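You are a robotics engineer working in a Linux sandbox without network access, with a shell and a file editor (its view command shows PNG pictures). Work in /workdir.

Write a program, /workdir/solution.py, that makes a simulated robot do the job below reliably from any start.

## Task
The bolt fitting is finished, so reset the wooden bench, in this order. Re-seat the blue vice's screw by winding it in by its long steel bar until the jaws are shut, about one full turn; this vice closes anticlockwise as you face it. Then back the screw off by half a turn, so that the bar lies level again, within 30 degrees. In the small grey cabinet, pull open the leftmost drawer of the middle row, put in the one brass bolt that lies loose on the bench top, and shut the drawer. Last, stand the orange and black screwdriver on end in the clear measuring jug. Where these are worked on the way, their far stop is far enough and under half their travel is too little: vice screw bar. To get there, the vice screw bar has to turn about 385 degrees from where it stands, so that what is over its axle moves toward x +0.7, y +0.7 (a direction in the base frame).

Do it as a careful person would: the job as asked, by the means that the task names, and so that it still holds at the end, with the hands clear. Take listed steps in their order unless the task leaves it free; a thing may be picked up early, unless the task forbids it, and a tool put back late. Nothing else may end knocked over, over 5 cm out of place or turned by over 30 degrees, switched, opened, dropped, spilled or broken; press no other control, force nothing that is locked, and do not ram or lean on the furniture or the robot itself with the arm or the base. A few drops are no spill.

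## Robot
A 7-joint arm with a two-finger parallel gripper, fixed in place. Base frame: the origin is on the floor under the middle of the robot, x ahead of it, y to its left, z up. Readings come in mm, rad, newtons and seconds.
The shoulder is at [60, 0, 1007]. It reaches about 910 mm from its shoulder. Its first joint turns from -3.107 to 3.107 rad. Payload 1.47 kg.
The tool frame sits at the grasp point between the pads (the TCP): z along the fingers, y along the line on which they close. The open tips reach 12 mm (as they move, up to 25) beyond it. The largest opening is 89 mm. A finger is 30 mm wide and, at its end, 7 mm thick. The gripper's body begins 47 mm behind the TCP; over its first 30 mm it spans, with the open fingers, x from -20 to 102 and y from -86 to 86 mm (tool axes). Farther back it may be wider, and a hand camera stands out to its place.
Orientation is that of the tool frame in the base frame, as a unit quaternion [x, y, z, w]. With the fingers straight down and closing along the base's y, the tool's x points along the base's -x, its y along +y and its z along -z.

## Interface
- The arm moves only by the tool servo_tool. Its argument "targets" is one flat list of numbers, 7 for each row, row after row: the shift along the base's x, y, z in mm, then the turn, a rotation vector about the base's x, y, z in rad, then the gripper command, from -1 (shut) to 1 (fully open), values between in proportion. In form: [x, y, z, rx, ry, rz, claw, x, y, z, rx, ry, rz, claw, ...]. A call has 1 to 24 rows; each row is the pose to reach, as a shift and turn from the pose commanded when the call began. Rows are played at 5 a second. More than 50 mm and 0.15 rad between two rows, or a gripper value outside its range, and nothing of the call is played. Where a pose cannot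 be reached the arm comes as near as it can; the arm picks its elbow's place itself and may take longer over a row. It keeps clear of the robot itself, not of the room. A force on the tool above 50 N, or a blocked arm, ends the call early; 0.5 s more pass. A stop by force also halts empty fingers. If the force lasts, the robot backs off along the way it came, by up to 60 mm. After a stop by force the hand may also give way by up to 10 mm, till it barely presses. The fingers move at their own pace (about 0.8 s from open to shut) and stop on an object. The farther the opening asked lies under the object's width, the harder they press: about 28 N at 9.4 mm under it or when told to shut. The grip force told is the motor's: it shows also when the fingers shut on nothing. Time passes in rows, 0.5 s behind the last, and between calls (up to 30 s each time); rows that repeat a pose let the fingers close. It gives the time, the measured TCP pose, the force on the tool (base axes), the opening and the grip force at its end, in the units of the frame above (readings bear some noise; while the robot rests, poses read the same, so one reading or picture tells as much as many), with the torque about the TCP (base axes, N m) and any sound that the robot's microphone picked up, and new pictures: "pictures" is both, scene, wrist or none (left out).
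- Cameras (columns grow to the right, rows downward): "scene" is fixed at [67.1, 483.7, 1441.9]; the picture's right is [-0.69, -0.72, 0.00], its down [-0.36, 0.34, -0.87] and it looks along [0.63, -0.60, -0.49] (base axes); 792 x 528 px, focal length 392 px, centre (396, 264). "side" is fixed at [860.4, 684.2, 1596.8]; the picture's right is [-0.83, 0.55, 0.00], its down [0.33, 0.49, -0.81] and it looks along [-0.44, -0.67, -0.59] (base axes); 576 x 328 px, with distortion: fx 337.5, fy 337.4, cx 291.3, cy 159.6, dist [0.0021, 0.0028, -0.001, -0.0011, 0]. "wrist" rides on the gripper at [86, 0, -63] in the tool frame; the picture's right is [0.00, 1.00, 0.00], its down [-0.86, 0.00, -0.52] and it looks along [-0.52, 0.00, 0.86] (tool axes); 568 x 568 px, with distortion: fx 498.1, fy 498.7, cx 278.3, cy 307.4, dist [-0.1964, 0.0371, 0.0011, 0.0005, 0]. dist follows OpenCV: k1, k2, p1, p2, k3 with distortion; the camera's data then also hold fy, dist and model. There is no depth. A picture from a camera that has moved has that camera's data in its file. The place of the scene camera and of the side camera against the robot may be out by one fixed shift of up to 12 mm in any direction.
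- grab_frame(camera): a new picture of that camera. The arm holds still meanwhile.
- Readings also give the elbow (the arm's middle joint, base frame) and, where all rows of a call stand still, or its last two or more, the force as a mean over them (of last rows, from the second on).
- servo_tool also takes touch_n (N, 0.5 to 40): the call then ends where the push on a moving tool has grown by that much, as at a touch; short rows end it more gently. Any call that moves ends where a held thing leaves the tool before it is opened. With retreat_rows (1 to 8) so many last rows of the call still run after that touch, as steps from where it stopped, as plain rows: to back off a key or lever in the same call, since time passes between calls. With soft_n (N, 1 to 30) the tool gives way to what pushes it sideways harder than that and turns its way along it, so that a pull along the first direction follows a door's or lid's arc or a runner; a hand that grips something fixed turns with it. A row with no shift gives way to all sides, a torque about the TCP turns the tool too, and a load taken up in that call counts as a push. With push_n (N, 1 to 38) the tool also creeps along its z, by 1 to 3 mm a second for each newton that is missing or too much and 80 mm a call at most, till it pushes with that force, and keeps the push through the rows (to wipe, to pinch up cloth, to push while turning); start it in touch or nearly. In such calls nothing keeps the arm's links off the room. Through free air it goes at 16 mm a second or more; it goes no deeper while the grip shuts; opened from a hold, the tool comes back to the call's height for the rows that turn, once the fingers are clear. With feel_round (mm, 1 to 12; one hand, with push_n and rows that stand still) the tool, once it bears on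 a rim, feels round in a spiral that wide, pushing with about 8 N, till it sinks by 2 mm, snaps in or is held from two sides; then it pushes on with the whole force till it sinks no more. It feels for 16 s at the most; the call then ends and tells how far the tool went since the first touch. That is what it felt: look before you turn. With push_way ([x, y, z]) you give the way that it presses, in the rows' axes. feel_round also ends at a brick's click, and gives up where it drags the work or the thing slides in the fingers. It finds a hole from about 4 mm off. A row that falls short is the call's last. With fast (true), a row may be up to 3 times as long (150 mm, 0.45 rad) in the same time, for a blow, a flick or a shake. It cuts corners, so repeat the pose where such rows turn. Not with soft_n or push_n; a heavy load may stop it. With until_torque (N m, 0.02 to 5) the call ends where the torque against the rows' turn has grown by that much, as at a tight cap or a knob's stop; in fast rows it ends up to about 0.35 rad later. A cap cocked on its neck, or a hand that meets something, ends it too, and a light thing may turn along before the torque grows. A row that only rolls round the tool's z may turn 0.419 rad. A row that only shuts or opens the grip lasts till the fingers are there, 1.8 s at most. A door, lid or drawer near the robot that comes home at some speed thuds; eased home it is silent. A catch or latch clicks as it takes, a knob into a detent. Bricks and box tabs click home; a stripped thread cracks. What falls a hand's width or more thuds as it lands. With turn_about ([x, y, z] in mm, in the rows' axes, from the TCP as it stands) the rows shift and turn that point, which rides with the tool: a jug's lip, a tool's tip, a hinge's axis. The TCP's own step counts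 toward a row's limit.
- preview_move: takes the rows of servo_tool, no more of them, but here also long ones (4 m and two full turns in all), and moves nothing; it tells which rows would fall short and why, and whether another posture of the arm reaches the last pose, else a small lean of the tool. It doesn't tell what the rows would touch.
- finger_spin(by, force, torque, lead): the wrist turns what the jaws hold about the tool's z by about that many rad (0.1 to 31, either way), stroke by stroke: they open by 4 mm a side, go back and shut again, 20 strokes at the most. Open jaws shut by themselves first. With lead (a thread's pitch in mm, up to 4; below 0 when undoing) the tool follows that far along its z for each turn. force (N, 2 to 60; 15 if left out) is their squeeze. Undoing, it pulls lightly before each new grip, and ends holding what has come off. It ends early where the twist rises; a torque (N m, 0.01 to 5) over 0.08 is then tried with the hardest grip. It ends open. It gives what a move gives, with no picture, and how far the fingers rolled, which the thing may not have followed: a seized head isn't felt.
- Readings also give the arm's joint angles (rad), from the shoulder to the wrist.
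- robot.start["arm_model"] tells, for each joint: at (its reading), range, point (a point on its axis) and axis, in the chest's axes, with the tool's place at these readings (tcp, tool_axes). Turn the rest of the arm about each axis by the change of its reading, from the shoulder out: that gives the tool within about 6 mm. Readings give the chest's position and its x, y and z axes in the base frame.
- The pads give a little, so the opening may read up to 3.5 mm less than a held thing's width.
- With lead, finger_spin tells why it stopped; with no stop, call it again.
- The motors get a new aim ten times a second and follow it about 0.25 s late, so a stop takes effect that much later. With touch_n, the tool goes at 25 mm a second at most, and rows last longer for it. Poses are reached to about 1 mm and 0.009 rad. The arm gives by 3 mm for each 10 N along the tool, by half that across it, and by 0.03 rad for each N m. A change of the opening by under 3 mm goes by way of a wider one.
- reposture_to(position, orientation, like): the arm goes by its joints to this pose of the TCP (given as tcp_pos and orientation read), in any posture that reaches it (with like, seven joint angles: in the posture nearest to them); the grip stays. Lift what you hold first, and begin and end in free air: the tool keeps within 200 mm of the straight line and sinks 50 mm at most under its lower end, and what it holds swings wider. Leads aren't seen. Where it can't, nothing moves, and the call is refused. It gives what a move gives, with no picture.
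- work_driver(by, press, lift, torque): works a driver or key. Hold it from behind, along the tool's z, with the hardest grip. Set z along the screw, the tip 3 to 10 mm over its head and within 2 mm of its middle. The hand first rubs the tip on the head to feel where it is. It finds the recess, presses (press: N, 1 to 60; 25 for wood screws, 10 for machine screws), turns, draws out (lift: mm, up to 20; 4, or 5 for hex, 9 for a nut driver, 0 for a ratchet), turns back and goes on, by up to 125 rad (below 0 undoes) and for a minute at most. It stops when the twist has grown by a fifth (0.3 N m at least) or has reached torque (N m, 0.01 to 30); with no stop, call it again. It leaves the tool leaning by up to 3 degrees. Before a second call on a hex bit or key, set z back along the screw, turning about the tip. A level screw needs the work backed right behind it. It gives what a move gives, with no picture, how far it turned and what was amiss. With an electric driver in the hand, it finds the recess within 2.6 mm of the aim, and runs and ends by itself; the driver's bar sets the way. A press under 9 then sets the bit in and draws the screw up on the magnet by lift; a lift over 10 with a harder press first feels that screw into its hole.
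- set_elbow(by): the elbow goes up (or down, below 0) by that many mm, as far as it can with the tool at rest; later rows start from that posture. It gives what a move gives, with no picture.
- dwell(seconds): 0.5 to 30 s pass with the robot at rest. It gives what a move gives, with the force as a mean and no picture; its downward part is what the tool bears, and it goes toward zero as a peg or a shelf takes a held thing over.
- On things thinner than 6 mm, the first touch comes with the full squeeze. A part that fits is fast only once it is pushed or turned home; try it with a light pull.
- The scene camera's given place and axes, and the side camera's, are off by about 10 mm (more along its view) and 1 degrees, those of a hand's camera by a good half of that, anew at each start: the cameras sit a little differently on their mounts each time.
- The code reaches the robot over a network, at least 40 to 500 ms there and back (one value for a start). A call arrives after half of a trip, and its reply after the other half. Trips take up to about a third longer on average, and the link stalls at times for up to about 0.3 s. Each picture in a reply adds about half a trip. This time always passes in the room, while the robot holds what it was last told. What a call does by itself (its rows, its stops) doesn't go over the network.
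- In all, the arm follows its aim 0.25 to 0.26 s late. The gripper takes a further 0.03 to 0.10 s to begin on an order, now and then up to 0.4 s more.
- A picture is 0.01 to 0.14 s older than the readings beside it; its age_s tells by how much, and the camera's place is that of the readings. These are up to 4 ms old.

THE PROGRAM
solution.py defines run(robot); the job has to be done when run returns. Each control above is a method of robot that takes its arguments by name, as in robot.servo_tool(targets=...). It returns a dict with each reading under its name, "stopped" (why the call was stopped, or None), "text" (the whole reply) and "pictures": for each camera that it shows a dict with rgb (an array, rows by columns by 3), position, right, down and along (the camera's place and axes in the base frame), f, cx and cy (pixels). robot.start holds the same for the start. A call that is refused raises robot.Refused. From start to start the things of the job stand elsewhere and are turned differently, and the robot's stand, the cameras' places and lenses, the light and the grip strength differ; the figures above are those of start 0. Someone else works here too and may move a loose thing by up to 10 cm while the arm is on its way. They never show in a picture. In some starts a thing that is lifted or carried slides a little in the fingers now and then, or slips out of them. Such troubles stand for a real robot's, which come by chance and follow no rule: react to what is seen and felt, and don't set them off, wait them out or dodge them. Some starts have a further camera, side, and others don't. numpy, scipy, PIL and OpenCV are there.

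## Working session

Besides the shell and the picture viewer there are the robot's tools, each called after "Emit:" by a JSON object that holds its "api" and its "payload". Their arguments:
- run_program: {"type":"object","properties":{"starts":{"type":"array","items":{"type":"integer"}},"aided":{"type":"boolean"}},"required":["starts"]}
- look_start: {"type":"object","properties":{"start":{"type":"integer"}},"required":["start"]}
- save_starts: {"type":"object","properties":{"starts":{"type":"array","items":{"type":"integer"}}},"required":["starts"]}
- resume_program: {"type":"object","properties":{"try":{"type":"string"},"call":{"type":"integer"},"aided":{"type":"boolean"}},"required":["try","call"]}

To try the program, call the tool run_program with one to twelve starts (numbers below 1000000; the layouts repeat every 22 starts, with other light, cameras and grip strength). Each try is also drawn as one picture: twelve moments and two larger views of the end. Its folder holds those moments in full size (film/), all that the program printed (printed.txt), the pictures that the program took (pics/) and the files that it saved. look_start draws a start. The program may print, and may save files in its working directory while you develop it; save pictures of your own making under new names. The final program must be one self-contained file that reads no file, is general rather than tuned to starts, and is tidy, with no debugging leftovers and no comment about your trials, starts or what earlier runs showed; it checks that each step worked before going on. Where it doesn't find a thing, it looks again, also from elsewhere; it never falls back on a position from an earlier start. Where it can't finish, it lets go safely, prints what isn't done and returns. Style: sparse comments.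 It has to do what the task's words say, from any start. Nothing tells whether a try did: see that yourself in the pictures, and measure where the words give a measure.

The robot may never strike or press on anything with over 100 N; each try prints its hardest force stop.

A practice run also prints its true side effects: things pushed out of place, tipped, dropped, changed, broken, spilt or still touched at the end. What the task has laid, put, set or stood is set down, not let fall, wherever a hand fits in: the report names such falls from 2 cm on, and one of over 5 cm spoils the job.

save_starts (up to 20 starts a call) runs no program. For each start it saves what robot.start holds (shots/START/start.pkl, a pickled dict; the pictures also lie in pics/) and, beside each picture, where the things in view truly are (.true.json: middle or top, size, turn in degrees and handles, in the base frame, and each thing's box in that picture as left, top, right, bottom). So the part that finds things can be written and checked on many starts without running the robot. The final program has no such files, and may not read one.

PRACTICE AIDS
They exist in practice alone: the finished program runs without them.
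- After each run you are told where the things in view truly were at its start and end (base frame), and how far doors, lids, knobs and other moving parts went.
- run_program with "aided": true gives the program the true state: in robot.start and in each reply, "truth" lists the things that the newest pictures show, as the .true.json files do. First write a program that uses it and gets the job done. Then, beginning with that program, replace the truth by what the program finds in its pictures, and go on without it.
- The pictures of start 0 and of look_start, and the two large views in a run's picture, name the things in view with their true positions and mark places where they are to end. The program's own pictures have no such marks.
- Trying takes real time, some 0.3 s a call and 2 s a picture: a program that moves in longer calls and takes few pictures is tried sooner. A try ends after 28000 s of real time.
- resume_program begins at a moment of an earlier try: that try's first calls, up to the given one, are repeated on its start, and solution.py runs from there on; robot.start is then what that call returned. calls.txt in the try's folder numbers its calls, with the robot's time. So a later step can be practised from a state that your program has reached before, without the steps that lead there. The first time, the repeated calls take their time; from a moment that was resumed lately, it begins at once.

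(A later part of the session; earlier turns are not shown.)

View /workdir/runs/041_start442/film.png

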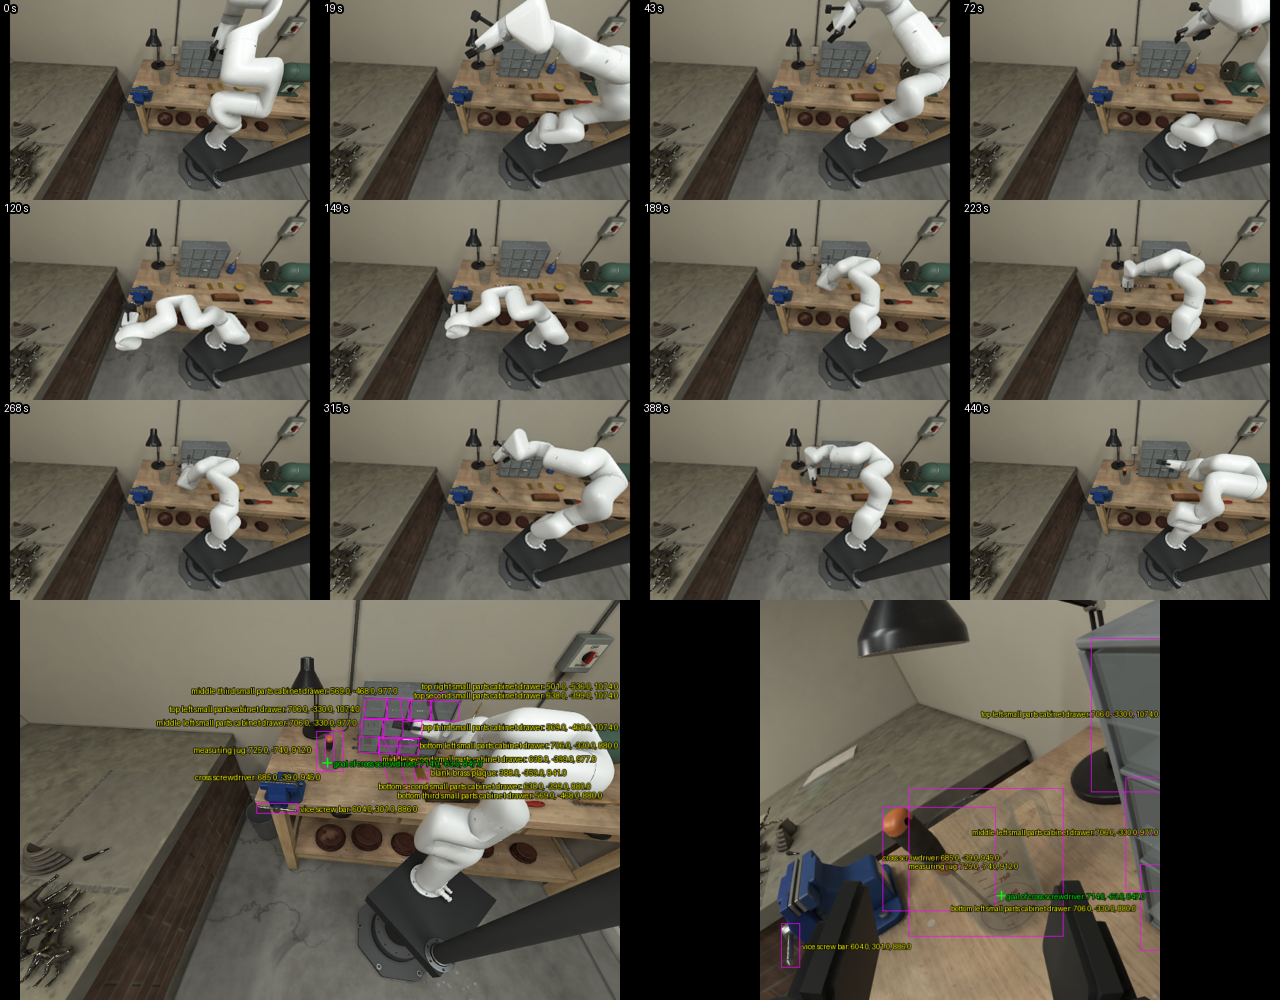

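Emit:
{"api": "run_program", "payload": {"starts": [441,446,448,452,455,457]}}

```text
start 441: the program ran to its end; ended at 444 s after 224 calls; force stops 0; side effects: none; picture: runs/042_start441/film.png
truly, at the start (base frame, mm): vice screw bar middle [311.0, 240.0, 886.0], turned to 385.0 degrees (shut 0.0, open 200.0); middle left small parts cabinet drawer middle [833.0, -134.0, 977.0], slid to 0.0 (shut 0.0, open 125.0); brass bolt middle [524.0, 20.0, 844.0], turned 0.0 degrees; cross screwdriver middle [441.0, -143.0, 855.0], turned -70.0 degrees; measuring jug middle [797.0, -7.0, 914.0], turned 179.0 degrees; vice jaw middle [386.0, 240.0, 910.0], slid to 6.4 (shut 0.0, open 80.0)
truly, at the end (base frame, mm): vice screw bar middle [315.0, 240.0, 886.0], turned to 172.0 degrees (shut 0.0, open 200.0); middle left small parts cabinet drawer middle [833.0, -134.0, 977.0], slid to -0.0 (shut 0.0, open 125.0); brass bolt middle [800.0, -134.0, 953.0], turned -180.0 degrees; cross screwdriver middle [856.0, -7.0, 947.0], turned -176.0 degrees; measuring jug middle [798.0, -7.0, 914.0], turned 179.0 degrees; top left small parts cabinet drawer middle [833.0, -134.0, 1074.0], slid to 0.0 (shut 0.0, open 125.0); top second small parts cabinet drawer middle [833.0, -231.0, 1074.0], slid to 0.0 (shut 0.0, open 125.0); brass bolt middle [829.0, -123.0, 953.0], turned -2.0 degrees; brass bolt middle [829.0, -151.0, 953.0], turned -2.0 degrees; middle second small parts cabinet drawer middle [833.0, -231.0, 977.0], slid to 0.0 (shut 0.0, open 125.0); brass bolt middle [829.0, -220.0, 953.0], turned -2.0 degrees; top third small parts cabinet drawer middle [833.0, -328.0, 1074.0], slid to 0.0 (shut 0.0, open 125.0); bottom left small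 parts cabinet drawer middle [833.0, -134.0, 880.0], slid to 0.0 (shut 0.0, open 125.0); middle third small parts cabinet drawer middle [833.0, -328.0, 977.0], slid to 0.0 (shut 0.0, open 125.0); blank brass plaque middle [834.0, -134.0, 853.0], turned 0.0 degrees; bottom second small parts cabinet drawer middle [833.0, -231.0, 880.0], slid to 0.0 (shut 0.0, open 125.0)
truly, parts that move: vice screw bar turns from 0 (shut) to 200 (open) degrees: 385 at the start, -0 to 385 on the way, 172 at the end; middle left small parts cabinet drawer slides from 0 (shut) to 125 (open) mm: 0 at the start, 0 to 120.9 on the way, -0 at the end; vice jaw slides from 0 (shut) to 80 (open) mm: 6.4 at the start, -0 to 6.4 on the way, 2.9 at the end; top second small parts cabinet drawer slides from 0 (shut) to 125 (open) mm: 0 at the start, 0 to 0 on the way, 0 at the end; top third small parts cabinet drawer slides from 0 (shut) to 125 (open) mm: 0 at the start, 0 to 0 on the way, 0 at the end; top left small parts cabinet drawer slides from 0 (shut) to 125 (open) mm: 0 at the start, 0 to 0 on the way, 0 at the end; top right small parts cabinet drawer slides from 0 (shut) to 125 (open) mm: 0 at the start, 0 to 0 on the way, 0 at the end; middle second small parts cabinet drawer slides from 0 (shut) to 125 (open) mm: 0 at the start, 0 to 0 on the way, 0 at the end
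Done: the bench is reset.

start 446: the program ran to its end; ended at 339 s after 200 calls; force stops 0; side effects: none; picture: runs/042_start446/film.png
truly, at the start (base frame, mm): vice screw bar middle [673.0, 303.0, 886.0], turned to 385.0 degrees (shut 0.0, open 200.0); middle left small parts cabinet drawer middle [777.0, -330.0, 977.0], slid to 0.0 (shut 0.0, open 125.0); brass bolt middle [668.0, -3.0, 844.0], turned -45.0 degrees; middle left small parts cabinet drawer inside top [778.0, -331.0, 949.0], turned -135.0 degrees; cross screwdriver middle [499.0, -103.0, 855.0], turned 102.0 degrees; measuring jug middle [744.0, 38.0, 912.0], turned -46.0 degrees
truly, at the end (base frame, mm): vice screw bar middle [675.0, 301.0, 886.0], turned to 183.1 degrees (shut 0.0, open 200.0); middle left small parts cabinet drawer middle [777.0, -330.0, 977.0], slid to -0.0 (shut 0.0, open 125.0); brass bolt middle [754.0, -308.0, 953.0], turned 136.0 degrees; middle left small parts cabinet drawer inside top [778.0, -331.0, 949.0], turned -135.0 degrees; cross screwdriver middle [703.0, 79.0, 944.0], turned -49.0 degrees; measuring jug middle [744.0, 38.0, 912.0], turned -46.0 degrees; blank brass plaque middle [458.0, -359.0, 841.0], turned -37.0 degrees; top left small parts cabinet drawer middle [777.0, -330.0, 1074.0], slid to 0.0 (shut 0.0, open 125.0); top second small parts cabinet drawer middle [708.0, -399.0, 1074.0], slid to 0.0 (shut 0.0, open 125.0); orange oilstone middle [289.0, -331.0, 859.0], turned -41.0 degrees; middle second small parts cabinet drawer middle [708.0, -399.0, 977.0], slid to 0.0 (shut 0.0, open 125.0); top third small parts cabinet drawer middle [640.0, -468.0, 1074.0], slid to 0.0 (shut 0.0, open 125.0); middle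 third small parts cabinet drawer middle [640.0, -468.0, 977.0], slid to 0.0 (shut 0.0, open 125.0)
truly, parts that move: vice screw bar turns from 0 (shut) to 200 (open) degrees: 385 at the start, -0 to 385 on the way, 183.1 at the end; middle left small parts cabinet drawer slides from 0 (shut) to 125 (open) mm: 0 at the start, 0 to 122.6 on the way, -0 at the end; calico polishing mop turns from 0 (shut) to 360 (open) degrees: 0 at the start, 0 to 0 on the way, 0 at the end; top right small parts cabinet drawer slides from 0 (shut) to 125 (open) mm: 0 at the start, 0 to 0 on the way, 0 at the end; top third small parts cabinet drawer slides from 0 (shut) to 125 (open) mm: 0 at the start, 0 to 0 on the way, 0 at the end; top second small parts cabinet drawer slides from 0 (shut) to 125 (open) mm: 0 at the start, 0 to 0 on the way, 0 at the end; top left small parts cabinet drawer slides from 0 (shut) to 125 (open) mm: 0 at the start, 0 to 0 on the way, 0 at the end; middle second small parts cabinet drawer slides from 0 (shut) to 125 (open) mm: 0 at the start, 0 to 0 on the way, 0 at the end
Done: the bench is reset.

start 448: the program ran to its end; ended at 443 s after 206 calls; force stops 0; side effects: none; picture: runs/042_start448/film.png
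truly, at the start (base frame, mm): vice screw bar middle [567.0, 268.0, 886.0], turned to 385.0 degrees (shut 0.0, open 200.0); middle left small parts cabinet drawer middle [671.0, -366.0, 977.0], slid to 0.0 (shut 0.0, open 125.0); brass bolt middle [562.0, -38.0, 844.0], turned -45.0 degrees; middle left small parts cabinet drawer inside top [672.0, -367.0, 949.0], turned -135.0 degrees; cross screwdriver middle [506.0, -267.0, 855.0], turned 150.0 degrees; measuring jug middle [689.0, -109.0, 912.0], turned -45.0 degrees; top right small parts cabinet drawer middle [465.0, -572.0, 1074.0], slid to 0.0 (shut 0.0, open 125.0); top third small parts cabinet drawer middle [534.0, -503.0, 1074.0], slid to 0.0 (shut 0.0, open 125.0); orange oilstone middle [183.0, -366.0, 859.0], turned -41.0 degrees; top second small parts cabinet drawer middle [602.0, -434.0, 1074.0], slid to 0.0 (shut 0.0, open 125.0); blank brass plaque middle [352.0, -394.0, 841.0], turned -37.0 degrees; middle right small parts cabinet drawer middle [465.0, -572.0, 977.0], slid to 0.0 (shut 0.0, open 125.0); middle third small parts cabinet drawer middle [534.0, -503.0, 977.0], slid to 0.0 (shut 0.0, open 125.0)
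truly, at the end (base frame, mm): vice screw bar middle [569.0, 266.0, 886.0], turned to 180.8 degrees (shut 0.0, open 200.0); middle left small parts cabinet drawer middle [671.0, -366.0, 977.0], slid to -0.0 (shut 0.0, open 125.0); brass bolt middle [645.0, -342.0, 953.0], turned -40.0 degrees; middle left small parts cabinet drawer inside top [672.0, -367.0, 949.0], turned -135.0 degrees; cross screwdriver middle [646.0, -70.0, 943.0], turned -37.0 degrees; measuring jug middle [689.0, -109.0, 912.0], turned -45.0 degrees; top second small parts cabinet drawer middle [602.0, -434.0, 1074.0], slid to 0.0 (shut 0.0, open 125.0); top left small parts cabinet drawer middle [671.0, -366.0, 1074.0], slid to 0.0 (shut 0.0, open 125.0); top third small parts cabinet drawer middle [534.0, -503.0, 1074.0], slid to 0.0 (shut 0.0, open 125.0); middle second small parts cabinet drawer middle [602.0, -434.0, 977.0], slid to 0.0 (shut 0.0, open 125.0); middle third small parts cabinet drawer middle [534.0, -503.0, 977.0], slid to 0.0 (shut 0.0, open 125.0); blank brass plaque middle [352.0, -394.0, 841.0], turned -37.0 degrees; top right small parts cabinet drawer middle [465.0, -572.0, 1074.0], slid to 0.0 (shut 0.0, open 125.0); bottom second small parts cabinet drawer middle [602.0, -434.0, 880.0], slid to 0.0 (shut 0.0, open 125.0); bottom left small parts cabinet drawer middle [671.0, -366.0, 880.0], slid to 0.0 (shut 0.0, open 125.0); middle right small parts cabinet drawer middle [465.0, -572.0, 977.0], slid to 0.0 (shut 0.0, open 125.0)
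truly, parts that move: vice screw bar turns from 0 (shut) to 200 (open) degrees: 385 at the start, -0 to 385 on the way, 180.8 at the end; middle left small parts cabinet drawer slides from 0 (shut) to 125 (open) mm: 0 at the start, 0 to 122 on the way, -0 at the end; top right small parts cabinet drawer slides from 0 (shut) to 125 (open) mm: 0 at the start, 0 to 0 on the way, 0 at the end; top third small parts cabinet drawer slides from 0 (shut) to 125 (open) mm: 0 at the start, 0 to 0 on the way, 0 at the end; top second small parts cabinet drawer slides from 0 (shut) to 125 (open) mm: 0 at the start, 0 to 0 on the way, 0 at the end; middle right small parts cabinet drawer slides from 0 (shut) to 125 (open) mm: 0 at the start, 0 to 0 on the way, 0 at the end; middle third small parts cabinet drawer slides from 0 (shut) to 125 (open) mm: 0 at the start, 0 to 0 on the way, 0 at the end; top left small parts cabinet drawer slides from 0 (shut) to 125 (open) mm: 0 at the start, 0 to 0 on the way, 0 at the end
Done: the bench is reset.

start 452: the program ran to its end; ended at 383 s after 179 calls; force stops 0; side effects: none; picture: runs/042_start452/film.png
truly, at the start (base frame, mm): vice screw bar middle [602.0, 303.0, 886.0], turned to 385.0 degrees (shut 0.0, open 200.0); middle left small parts cabinet drawer middle [706.0, -330.0, 977.0], slid to 0.0 (shut 0.0, open 125.0); brass bolt middle [597.0, -3.0, 844.0], turned -45.0 degrees; middle left small parts cabinet drawer inside top [707.0, -331.0, 949.0], turned -135.0 degrees; cross screwdriver middle [529.0, -199.0, 855.0], turned -72.0 degrees; measuring jug middle [725.0, -74.0, 912.0], turned -45.0 degrees
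truly, at the end (base frame, mm): vice screw bar middle [604.0, 301.0, 886.0], turned to 184.6 degrees (shut 0.0, open 200.0); middle left small parts cabinet drawer middle [706.0, -330.0, 977.0], slid to -0.0 (shut 0.0, open 125.0); brass bolt middle [682.0, -300.0, 953.0], turned -44.0 degrees; cross screwdriver middle [681.0, -34.0, 943.0], turned -42.0 degrees; measuring jug middle [725.0, -74.0, 912.0], turned -45.0 degrees; top second small parts cabinet drawer middle [638.0, -399.0, 1074.0], slid to 0.0 (shut 0.0, open 125.0); top left small parts cabinet drawer middle [706.0, -330.0, 1074.0], slid to 0.0 (shut 0.0, open 125.0); top third small parts cabinet drawer middle [569.0, -468.0, 1074.0], slid to 0.0 (shut 0.0, open 125.0); middle second small parts cabinet drawer middle [638.0, -399.0, 977.0], slid to 0.0 (shut 0.0, open 125.0); middle third small parts cabinet drawer middle [569.0, -468.0, 977.0], slid to 0.0 (shut 0.0, open 125.0); brass bolt middle [712.0, -319.0, 953.0], turned -47.0 degrees; top right small parts cabinet drawer middle [501.0, -536.0, 1074.0], slid to 0.0 (shut 0.0, open 125.0); blank brass plaque middle [388.0, -359.0, 841.0], turned -37.0 degrees; bottom second small parts cabinet drawer middle [638.0, -399.0, 880.0], slid to 0.0 (shut 0.0, open 125.0); bottom left small parts cabinet drawer middle [706.0, -330.0, 880.0], slid to 0.0 (shut 0.0, open 125.0); middle right small parts cabinet drawer middle [501.0, -536.0, 977.0], slid to 0.0 (shut 0.0, open 125.0)
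truly, parts that move: vice screw bar turns from 0 (shut) to 200 (open) degrees: 385 at the start, -0 to 385 on the way, 184.6 at the end; middle left small parts cabinet drawer slides from 0 (shut) to 125 (open) mm: 0 at the start, 0 to 119.9 on the way, -0 at the end; top second small parts cabinet drawer slides from 0 (shut) to 125 (open) mm: 0 at the start, 0 to 0 on the way, 0 at the end; top third small parts cabinet drawer slides from 0 (shut) to 125 (open) mm: 0 at the start, 0 to 0 on the way, 0 at the end; top left small parts cabinet drawer slides from 0 (shut) to 125 (open) mm: 0 at the start, 0 to 0 on the way, 0 at the end; top right small parts cabinet drawer slides from 0 (shut) to 125 (open) mm: 0 at the start, 0 to 0 on the way, 0 at the end; calico polishing mop turns from 0 (shut) to 360 (open) degrees: 0 at the start, 0 to 0 on the way, 0 at the end; middle right small parts cabinet drawer slides from 0 (shut) to 125 (open) mm: 0 at the start, 0 to 0 on the way, 0 at the end
Done: the bench is reset.

start 455: the program ran to its end; ended at 458 s after 251 calls; force stops 0; side effects: none; picture: runs/042_start455/film.png
truly, at the start (base frame, mm): vice screw bar middle [673.0, 303.0, 886.0], turned to 385.0 degrees (shut 0.0, open 200.0); middle left small parts cabinet drawer middle [777.0, -330.0, 977.0], slid to 0.0 (shut 0.0, open 125.0); brass bolt middle [668.0, -3.0, 844.0], turned -45.0 degrees; cross screwdriver middle [483.0, -225.0, 855.0], turned -73.0 degrees; measuring jug middle [795.0, -74.0, 912.0], turned -45.0 degrees
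truly, at the end (base frame, mm): vice screw bar middle [675.0, 301.0, 886.0], turned to 183.4 degrees (shut 0.0, open 200.0); middle left small parts cabinet drawer middle [777.0, -330.0, 977.0], slid to -0.0 (shut 0.0, open 125.0); brass bolt middle [757.0, -308.0, 953.0], turned 135.0 degrees; cross screwdriver middle [753.0, -34.0, 943.0], turned -40.0 degrees; measuring jug middle [795.0, -74.0, 912.0], turned -45.0 degrees; top second small parts cabinet drawer middle [708.0, -399.0, 1074.0], slid to 0.0 (shut 0.0, open 125.0); top left small parts cabinet drawer middle [777.0, -330.0, 1074.0], slid to 0.0 (shut 0.0, open 125.0); middle second small parts cabinet drawer middle [708.0, -399.0, 977.0], slid to 0.0 (shut 0.0, open 125.0); top third small parts cabinet drawer middle [640.0, -468.0, 1074.0], slid to 0.0 (shut 0.0, open 125.0); blank brass plaque middle [458.0, -359.0, 841.0], turned -37.0 degrees; brass bolt middle [782.0, -319.0, 953.0], turned -47.0 degrees; middle third small parts cabinet drawer middle [640.0, -468.0, 977.0], slid to 0.0 (shut 0.0, open 125.0); orange oilstone middle [289.0, -331.0, 859.0], turned -41.0 degrees; bottom second small parts cabinet drawer middle [708.0, -399.0, 880.0], slid to 0.0 (shut 0.0, open 125.0); bottom left small parts cabinet drawer middle [777.0, -330.0, 880.0], slid to 0.0 (shut 0.0, open 125.0); top right small parts cabinet drawer middle [571.0, -536.0, 1074.0], slid to 0.0 (shut 0.0, open 125.0)
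truly, parts that move: vice screw bar turns from 0 (shut) to 200 (open) degrees: 385 at the start, -0 to 385 on the way, 183.4 at the end; middle left small parts cabinet drawer slides from 0 (shut) to 125 (open) mm: 0 at the start, 0 to 122 on the way, -0 at the end; top third small parts cabinet drawer slides from 0 (shut) to 125 (open) mm: 0 at the start, 0 to 0 on the way, 0 at the end; top second small parts cabinet drawer slides from 0 (shut) to 125 (open) mm: 0 at the start, 0 to 0 on the way, 0 at the end; top right small parts cabinet drawer slides from 0 (shut) to 125 (open) mm: 0 at the start, 0 to 0 on the way, 0 at the end; top left small parts cabinet drawer slides from 0 (shut) to 125 (open) mm: 0 at the start, 0 to 0 on the way, 0 at the end; calico polishing mop turns from 0 (shut) to 360 (open) degrees: 0 at the start, 0 to 0 on the way, 0 at the end; polisher switch turns from 0 (shut) to 90 (open) degrees: 0 at the start, 0 to 0 on the way, 0 at the end
Done: the bench is reset.

start 457: the program ran to its end; ended at 571 s after 345 calls; force stops 0; side effects: none; picture: runs/042_start457/film.png
truly, at the start (base frame, mm): vice screw bar middle [640.0, -161.0, 886.0], turned to 385.0 degrees (shut 0.0, open 200.0); middle left small parts cabinet drawer middle [266.0, -683.0, 977.0], slid to 0.0 (shut 0.0, open 125.0); brass bolt middle [420.0, -374.0, 844.0], turned -90.0 degrees; middle left small parts cabinet drawer inside top [266.0, -684.0, 949.0], turned 180.0 degrees; cross screwdriver middle [152.0, -323.0, 855.0], turned -136.0 degrees; measuring jug middle [460.0, -515.0, 912.0], turned -90.0 degrees; top third small parts cabinet drawer middle [72.0, -683.0, 1074.0], slid to 0.0 (shut 0.0, open 125.0); top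 right small parts cabinet drawer middle [-25.0, -683.0, 1074.0], slid to 0.0 (shut 0.0, open 125.0); top second small parts cabinet drawer middle [169.0, -683.0, 1074.0], slid to 0.0 (shut 0.0, open 125.0); orange oilstone middle [-80.0, -338.0, 859.0], turned -86.0 degrees; blank brass plaque middle [20.0, -478.0, 841.0], turned -82.0 degrees; middle third small parts cabinet drawer middle [72.0, -683.0, 977.0], slid to 0.0 (shut 0.0, open 125.0); middle right small parts cabinet drawer middle [-25.0, -683.0, 977.0], slid to 0.0 (shut 0.0, open 125.0); top left small parts cabinet drawer middle [266.0, -683.0, 1074.0], slid to 0.0 (shut 0.0, open 125.0); tarnished brass plaque middle [-80.0, -500.0, 841.0], turned -90.0 degrees; middle second small parts cabinet drawer middle [169.0, -683.0, 977.0], slid to 0.0 (shut 0.0, open 125.0)
truly, at the end (base frame, mm): vice screw bar middle [640.0, -165.0, 886.0], turned to 183.5 degrees (shut 0.0, open 200.0); middle left small parts cabinet drawer middle [266.0, -683.0, 977.0], slid to -0.0 (shut 0.0, open 125.0); brass bolt middle [268.0, -654.0, 953.0], turned -88.0 degrees; middle left small parts cabinet drawer inside top [266.0, -685.0, 949.0], turned 180.0 degrees; cross screwdriver middle [460.0, -458.0, 944.0], turned -91.0 degrees; measuring jug middle [462.0, -517.0, 912.0], turned -90.0 degrees; top second small parts cabinet drawer middle [169.0, -683.0, 1074.0], slid to 0.0 (shut 0.0, open 125.0); top left small parts cabinet drawer middle [266.0, -683.0, 1074.0], slid to 0.0 (shut 0.0, open 125.0); top third small parts cabinet drawer middle [72.0, -683.0, 1074.0], slid to 0.0 (shut 0.0, open 125.0); middle second small parts cabinet drawer middle [169.0, -683.0, 977.0], slid to 0.0 (shut 0.0, open 125.0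); middle third small parts cabinet drawer middle [72.0, -683.0, 977.0], slid to 0.0 (shut 0.0, open 125.0); top right small parts cabinet drawer middle [-25.0, -683.0, 1074.0], slid to 0.0 (shut 0.0, open 125.0); blank brass plaque middle [20.0, -478.0, 841.0], turned -82.0 degrees; bottom second small parts cabinet drawer middle [169.0, -683.0, 880.0], slid to 0.0 (shut 0.0, open 125.0); bottom left small parts cabinet drawer middle [266.0, -683.0, 880.0], slid to 0.0 (shut 0.0, open 125.0); middle right small parts cabinet drawer middle [-25.0, -683.0, 977.0], slid to 0.0 (shut 0.0, open 125.0)
truly, parts that move: vice screw bar turns from 0 (shut) to 200 (open) degrees: 385 at the start, -0 to 385 on the way, 183.5 at the end; middle left small parts cabinet drawer slides from 0 (shut) to 125 (open) mm: 0 at the start, 0 to 119.3 on the way, -0 at the end; top third small parts cabinet drawer slides from 0 (shut) to 125 (open) mm: 0 at the start, 0 to 0 on the way, 0 at the end; top right small parts cabinet drawer slides from 0 (shut) to 125 (open) mm: 0 at the start, 0 to 0 on the way, 0 at the end; top second small parts cabinet drawer slides from 0 (shut) to 125 (open) mm: 0 at the start, 0 to 0 on the way, 0 at the end; middle third small parts cabinet drawer slides from 0 (shut) to 125 (open) mm: 0 at the start, 0 to 0 on the way, 0 at the end; middle right small parts cabinet drawer slides from 0 (shut) to 125 (open) mm: 0 at the start, 0 to 0 on the way, 0 at the end; top left small parts cabinet drawer slides from 0 (shut) to 125 (open) mm: 0 at the start, 0 to 0 on the way, 0 at the end
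Done: the bench is reset.
```

```bash
cd /workdir; cp solution.py /tmp/solution_042.py; rm -rf /tmp/src_042; cp -r src /tmp/src_042; ls runs/042_start457; head -c 1500 runs/042_start457/calls.txt; echo; ls runs/042_start457/pics | head -5; ls runs/042_start457/pics | wc -l; cat tools/h.sh tools/rb.sh
```

```text
calls.txt
film
film.png
pics
printed.txt
solution.py
1 1.5 s reposture_to
2 3.0 s reposture_to
3 4.6 s reposture_to
4 4.8 s grab_frame
5 6.1 s reposture_to
6 7.3 s reposture_to
7 7.5 s grab_frame
8 8.9 s reposture_to
9 10.9 s reposture_to
10 12.2 s reposture_to
11 12.4 s grab_frame
12 14.8 s reposture_to
13 14.9 s grab_frame
14 16.4 s reposture_to
15 16.6 s grab_frame
16 19.0 s reposture_to
17 19.2 s grab_frame
18 21.5 s reposture_to
19 23.0 s reposture_to
20 24.4 s reposture_to
21 24.6 s grab_frame
22 30.7 s reposture_to
23 32.8 s reposture_to
24 35.1 s reposture_to
25 35.2 s grab_frame
26 36.8 s reposture_to
27 38.1 s reposture_to
28 39.5 s reposture_to
29 39.6 s grab_frame
30 41.5 s reposture_to
31 43.2 s reposture_to
32 44.9 s reposture_to
33 45.1 s grab_frame
34 46.6 s reposture_to
35 47.9 s reposture_to
36 48.1 s grab_frame
37 56.9 s reposture_to
38 58.3 s reposture_to
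39 59.9 s reposture_to
40 60.0 s grab_frame
41 62.7 s reposture_to
42 64.0 s reposture_to
43 65.5 s reposture_to
44 67.1 s reposture_to
45 68.8 s reposture_to
46 70.7 s reposture_to
47 70.9 s grab_frame
48 72.5 s reposture_to
49 74.5 s reposture_to
50 74.7 s grab_frame
51 88.2 s reposture_to
52 90.2 s reposture_to
53 90.4 s grab_frame
54 93.1 s servo_tool
55 95.0 s reposture_to
56 98.5 s servo_tool
57 103.9 s servo_tool
58 109.3 s servo_tool
59 114.7 s servo_tool
60 118.8 s servo_tool
61 123.6 s servo_tool
62 128.5 s servo_tool
63 133.4 s servo_tool
64 135.1 s servo_tool
65 136.4 s servo_tool
66 137.9 s reposture_to
67 139.2 s reposture_to
68 139.3 s grab_f
000_scene.json
000_scene.png
000_side.json
000_side.png
000_wrist.json
106
grep -v "^ok" /workdir/runs/$1/hops.txt | cut -c1-150
#!/bin/sh
# rb.sh run layout body
cd /workdir; cat src/*.py tools/dev.py tools/resume.py > solution.py; printf '_resumed("%s", %s, """%s""")\n' "$1" "$2" "$3" >> solution.py
```

```bash
cd /workdir && for r in 042_start457 042_start455 041_start442 042_start441 042_start448 042_start446; do echo $r; awk '{c=substr($4,1,1); if($4=="reposture_to")c="r"; if($4=="grab_frame")c="P"; if($4=="servo_tool")c="s"; if($4=="dwell")c="d"; if(NF>4)c=c"!"; printf "%s",c}' runs/$r/calls.txt; echo; done; awk 'NF>4' runs/042_start457/calls.txt | head -20; ls runs/042_start457/pics | tail -4; cat tools/mont.py
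```

```text
042_start457
rrrPrrPrrrPrPrPrPrrrPrrrPrrrPrrrPrrPrrrPrrrrrrPrrPrrPsrssssssssssrrPsrrrrPrrrrsssssssrrrrrPrrrrrPsrrrrrrrsPsssssssrrrssdssssrrrrPsrrPrrrrssrrrrPrrrrrrPsrrrrrrrrsPsssssrrsrrrrrPrrrrrrrPrrPrPrrrrrrPrrrrrrrPrrrrrrrrPrrrrrPrrrrrPrrPsrrrrrrsPssssssssrrrrrPsrrrrrrsPsssssrrsrrrrrPrrrrrrPrrPrPrPsrrsPssssssssrrrrrPsrrrrrrsPsssssrrPsssdPsssrrrrPrrrrrrrP
042_start455
rrrrPrrPrPrPrPrrPrrrrrrPrrrrrPrrrPrrrPrrPrrrPrrrrrrrPrrrrrrPrrPsrssssssssssrrPsrrrrPrrrsssssssrrrrrPrrPsrrrsPsssssssrdssrrrrPrrPsrrrrsPssssssssssrrrPsrrsPsssssssdssrrPsrrsPsssssssrrrrrrssdssssrrrrPsrPrrrrssrrrPrrrrrPsrrrrrsPsssssrrrPsssdPsssrrrPrrrrrP
041_start442
rrrrPrrPrrrPrPrPrPrrrPrrrrPrrrPrrrPrrPrrrrrPrrrPrrPrrPsrssssssssssrrPsrrrrPrrrrsssssssrrrrrPrPsrrrsPsssssssrrssdssssrrrrPsrPrrrrssrrrrPrrrrrPsrrrrrrsPsssssrrrsrrrrPrrrrrrPrrrrPrPrPsrrsPssssssssrrrrrPsrrrrrrsPsssssrrPsssdPsssrrrrPrrrrrrP
042_start441
rrrrrPrPrPrPrPrrPrrrrPrrrrrrPrrPrrrPrrPrrrPrrrPrrrrrrPrrrrrrrrrrrPsrrrrrssssssssssrrrPsrrrrssssrrrrPsrrrrrrrPrrrrsssssssrrrrrPrrPsrrsPsssssssrrrrssdssssrrrrPsrPrrrrssrrrrPrrrrrPsrrrrrrsPsssssrrrPsssdPsssrPrPsssdsssrrrPrrrrrP
042_start448
rrrPrrPrrPrPrPrPrrrPrrrPrrPrrrPrrPrrrPrrrrrrrPrrPrrPsrssssssssssrrPsrrrrPrrrrsssssssrrrrrPrrPsrrrrsPsssssssrrrrssdssssrrrrPsrPrrrrrssrrrrPrrrrrPsrrrrrrsPssssssssrrrrrrPsrrrrrrsPsssssrrPsssdPsssrrrrPrrrrrrrP
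042_start446
rrrrPrrPrrPrPrPrPrrrPrrrPrrrPrrrPrrPrrrPrrrrrrrPrrrrrrPrrPsrssssssssssrrPsrrrrPrrrsssssssrrrrrPrrPsrrrsPssssssssssrrrPsrrsPsssssssrrrrrssdssssrrrrPsrPrrrrssrrrPrrrrrPsrrrrrsPsssssrrPsssdPsssrrrPrrrrrP
379_wrist.json
379_wrist.png
387_wrist.json
387_wrist.png
import sys, cv2, numpy as np
def mont(files, out, cols, scale=1.0):
    ims=[cv2.imread(f) if isinstance(f,str) else f for f in files]
    ims=[cv2.resize(i,None,fx=scale,fy=scale,interpolation=cv2.INTER_AREA if scale<1 else cv2.INTER_CUBIC) for i in ims]
    h=max(i.shape[0] for i in ims); w=max(i.shape[1] for i in ims)
    rows=(len(ims)+cols-1)//cols
    M=np.zeros((rows*h,cols*w,3),np.uint8)
    for k,i in enumerate(ims):
        r,c=divmod(k,cols); M[r*h:r*h+i.shape[0],c*w:c*w+i.shape[1]]=i
    cv2.imwrite(out,M)
if __name__=='__main__':
    mont(sys.argv[4:],sys.argv[1],int(sys.argv[2]),float(sys.argv[3]))
```

```bash
cd /workdir && python3 tools/mont.py view/a.png 6 0.4 $(ls runs/042_start457/pics/*_wrist.png | tail -30) && python3 tools/mont.py view/b.png 6 0.4 $(ls runs/041_start442/pics/*_wrist.png | tail -14) $(ls runs/042_start455/pics/*_wrist.png | tail -16)
```

```text
(no output)
```

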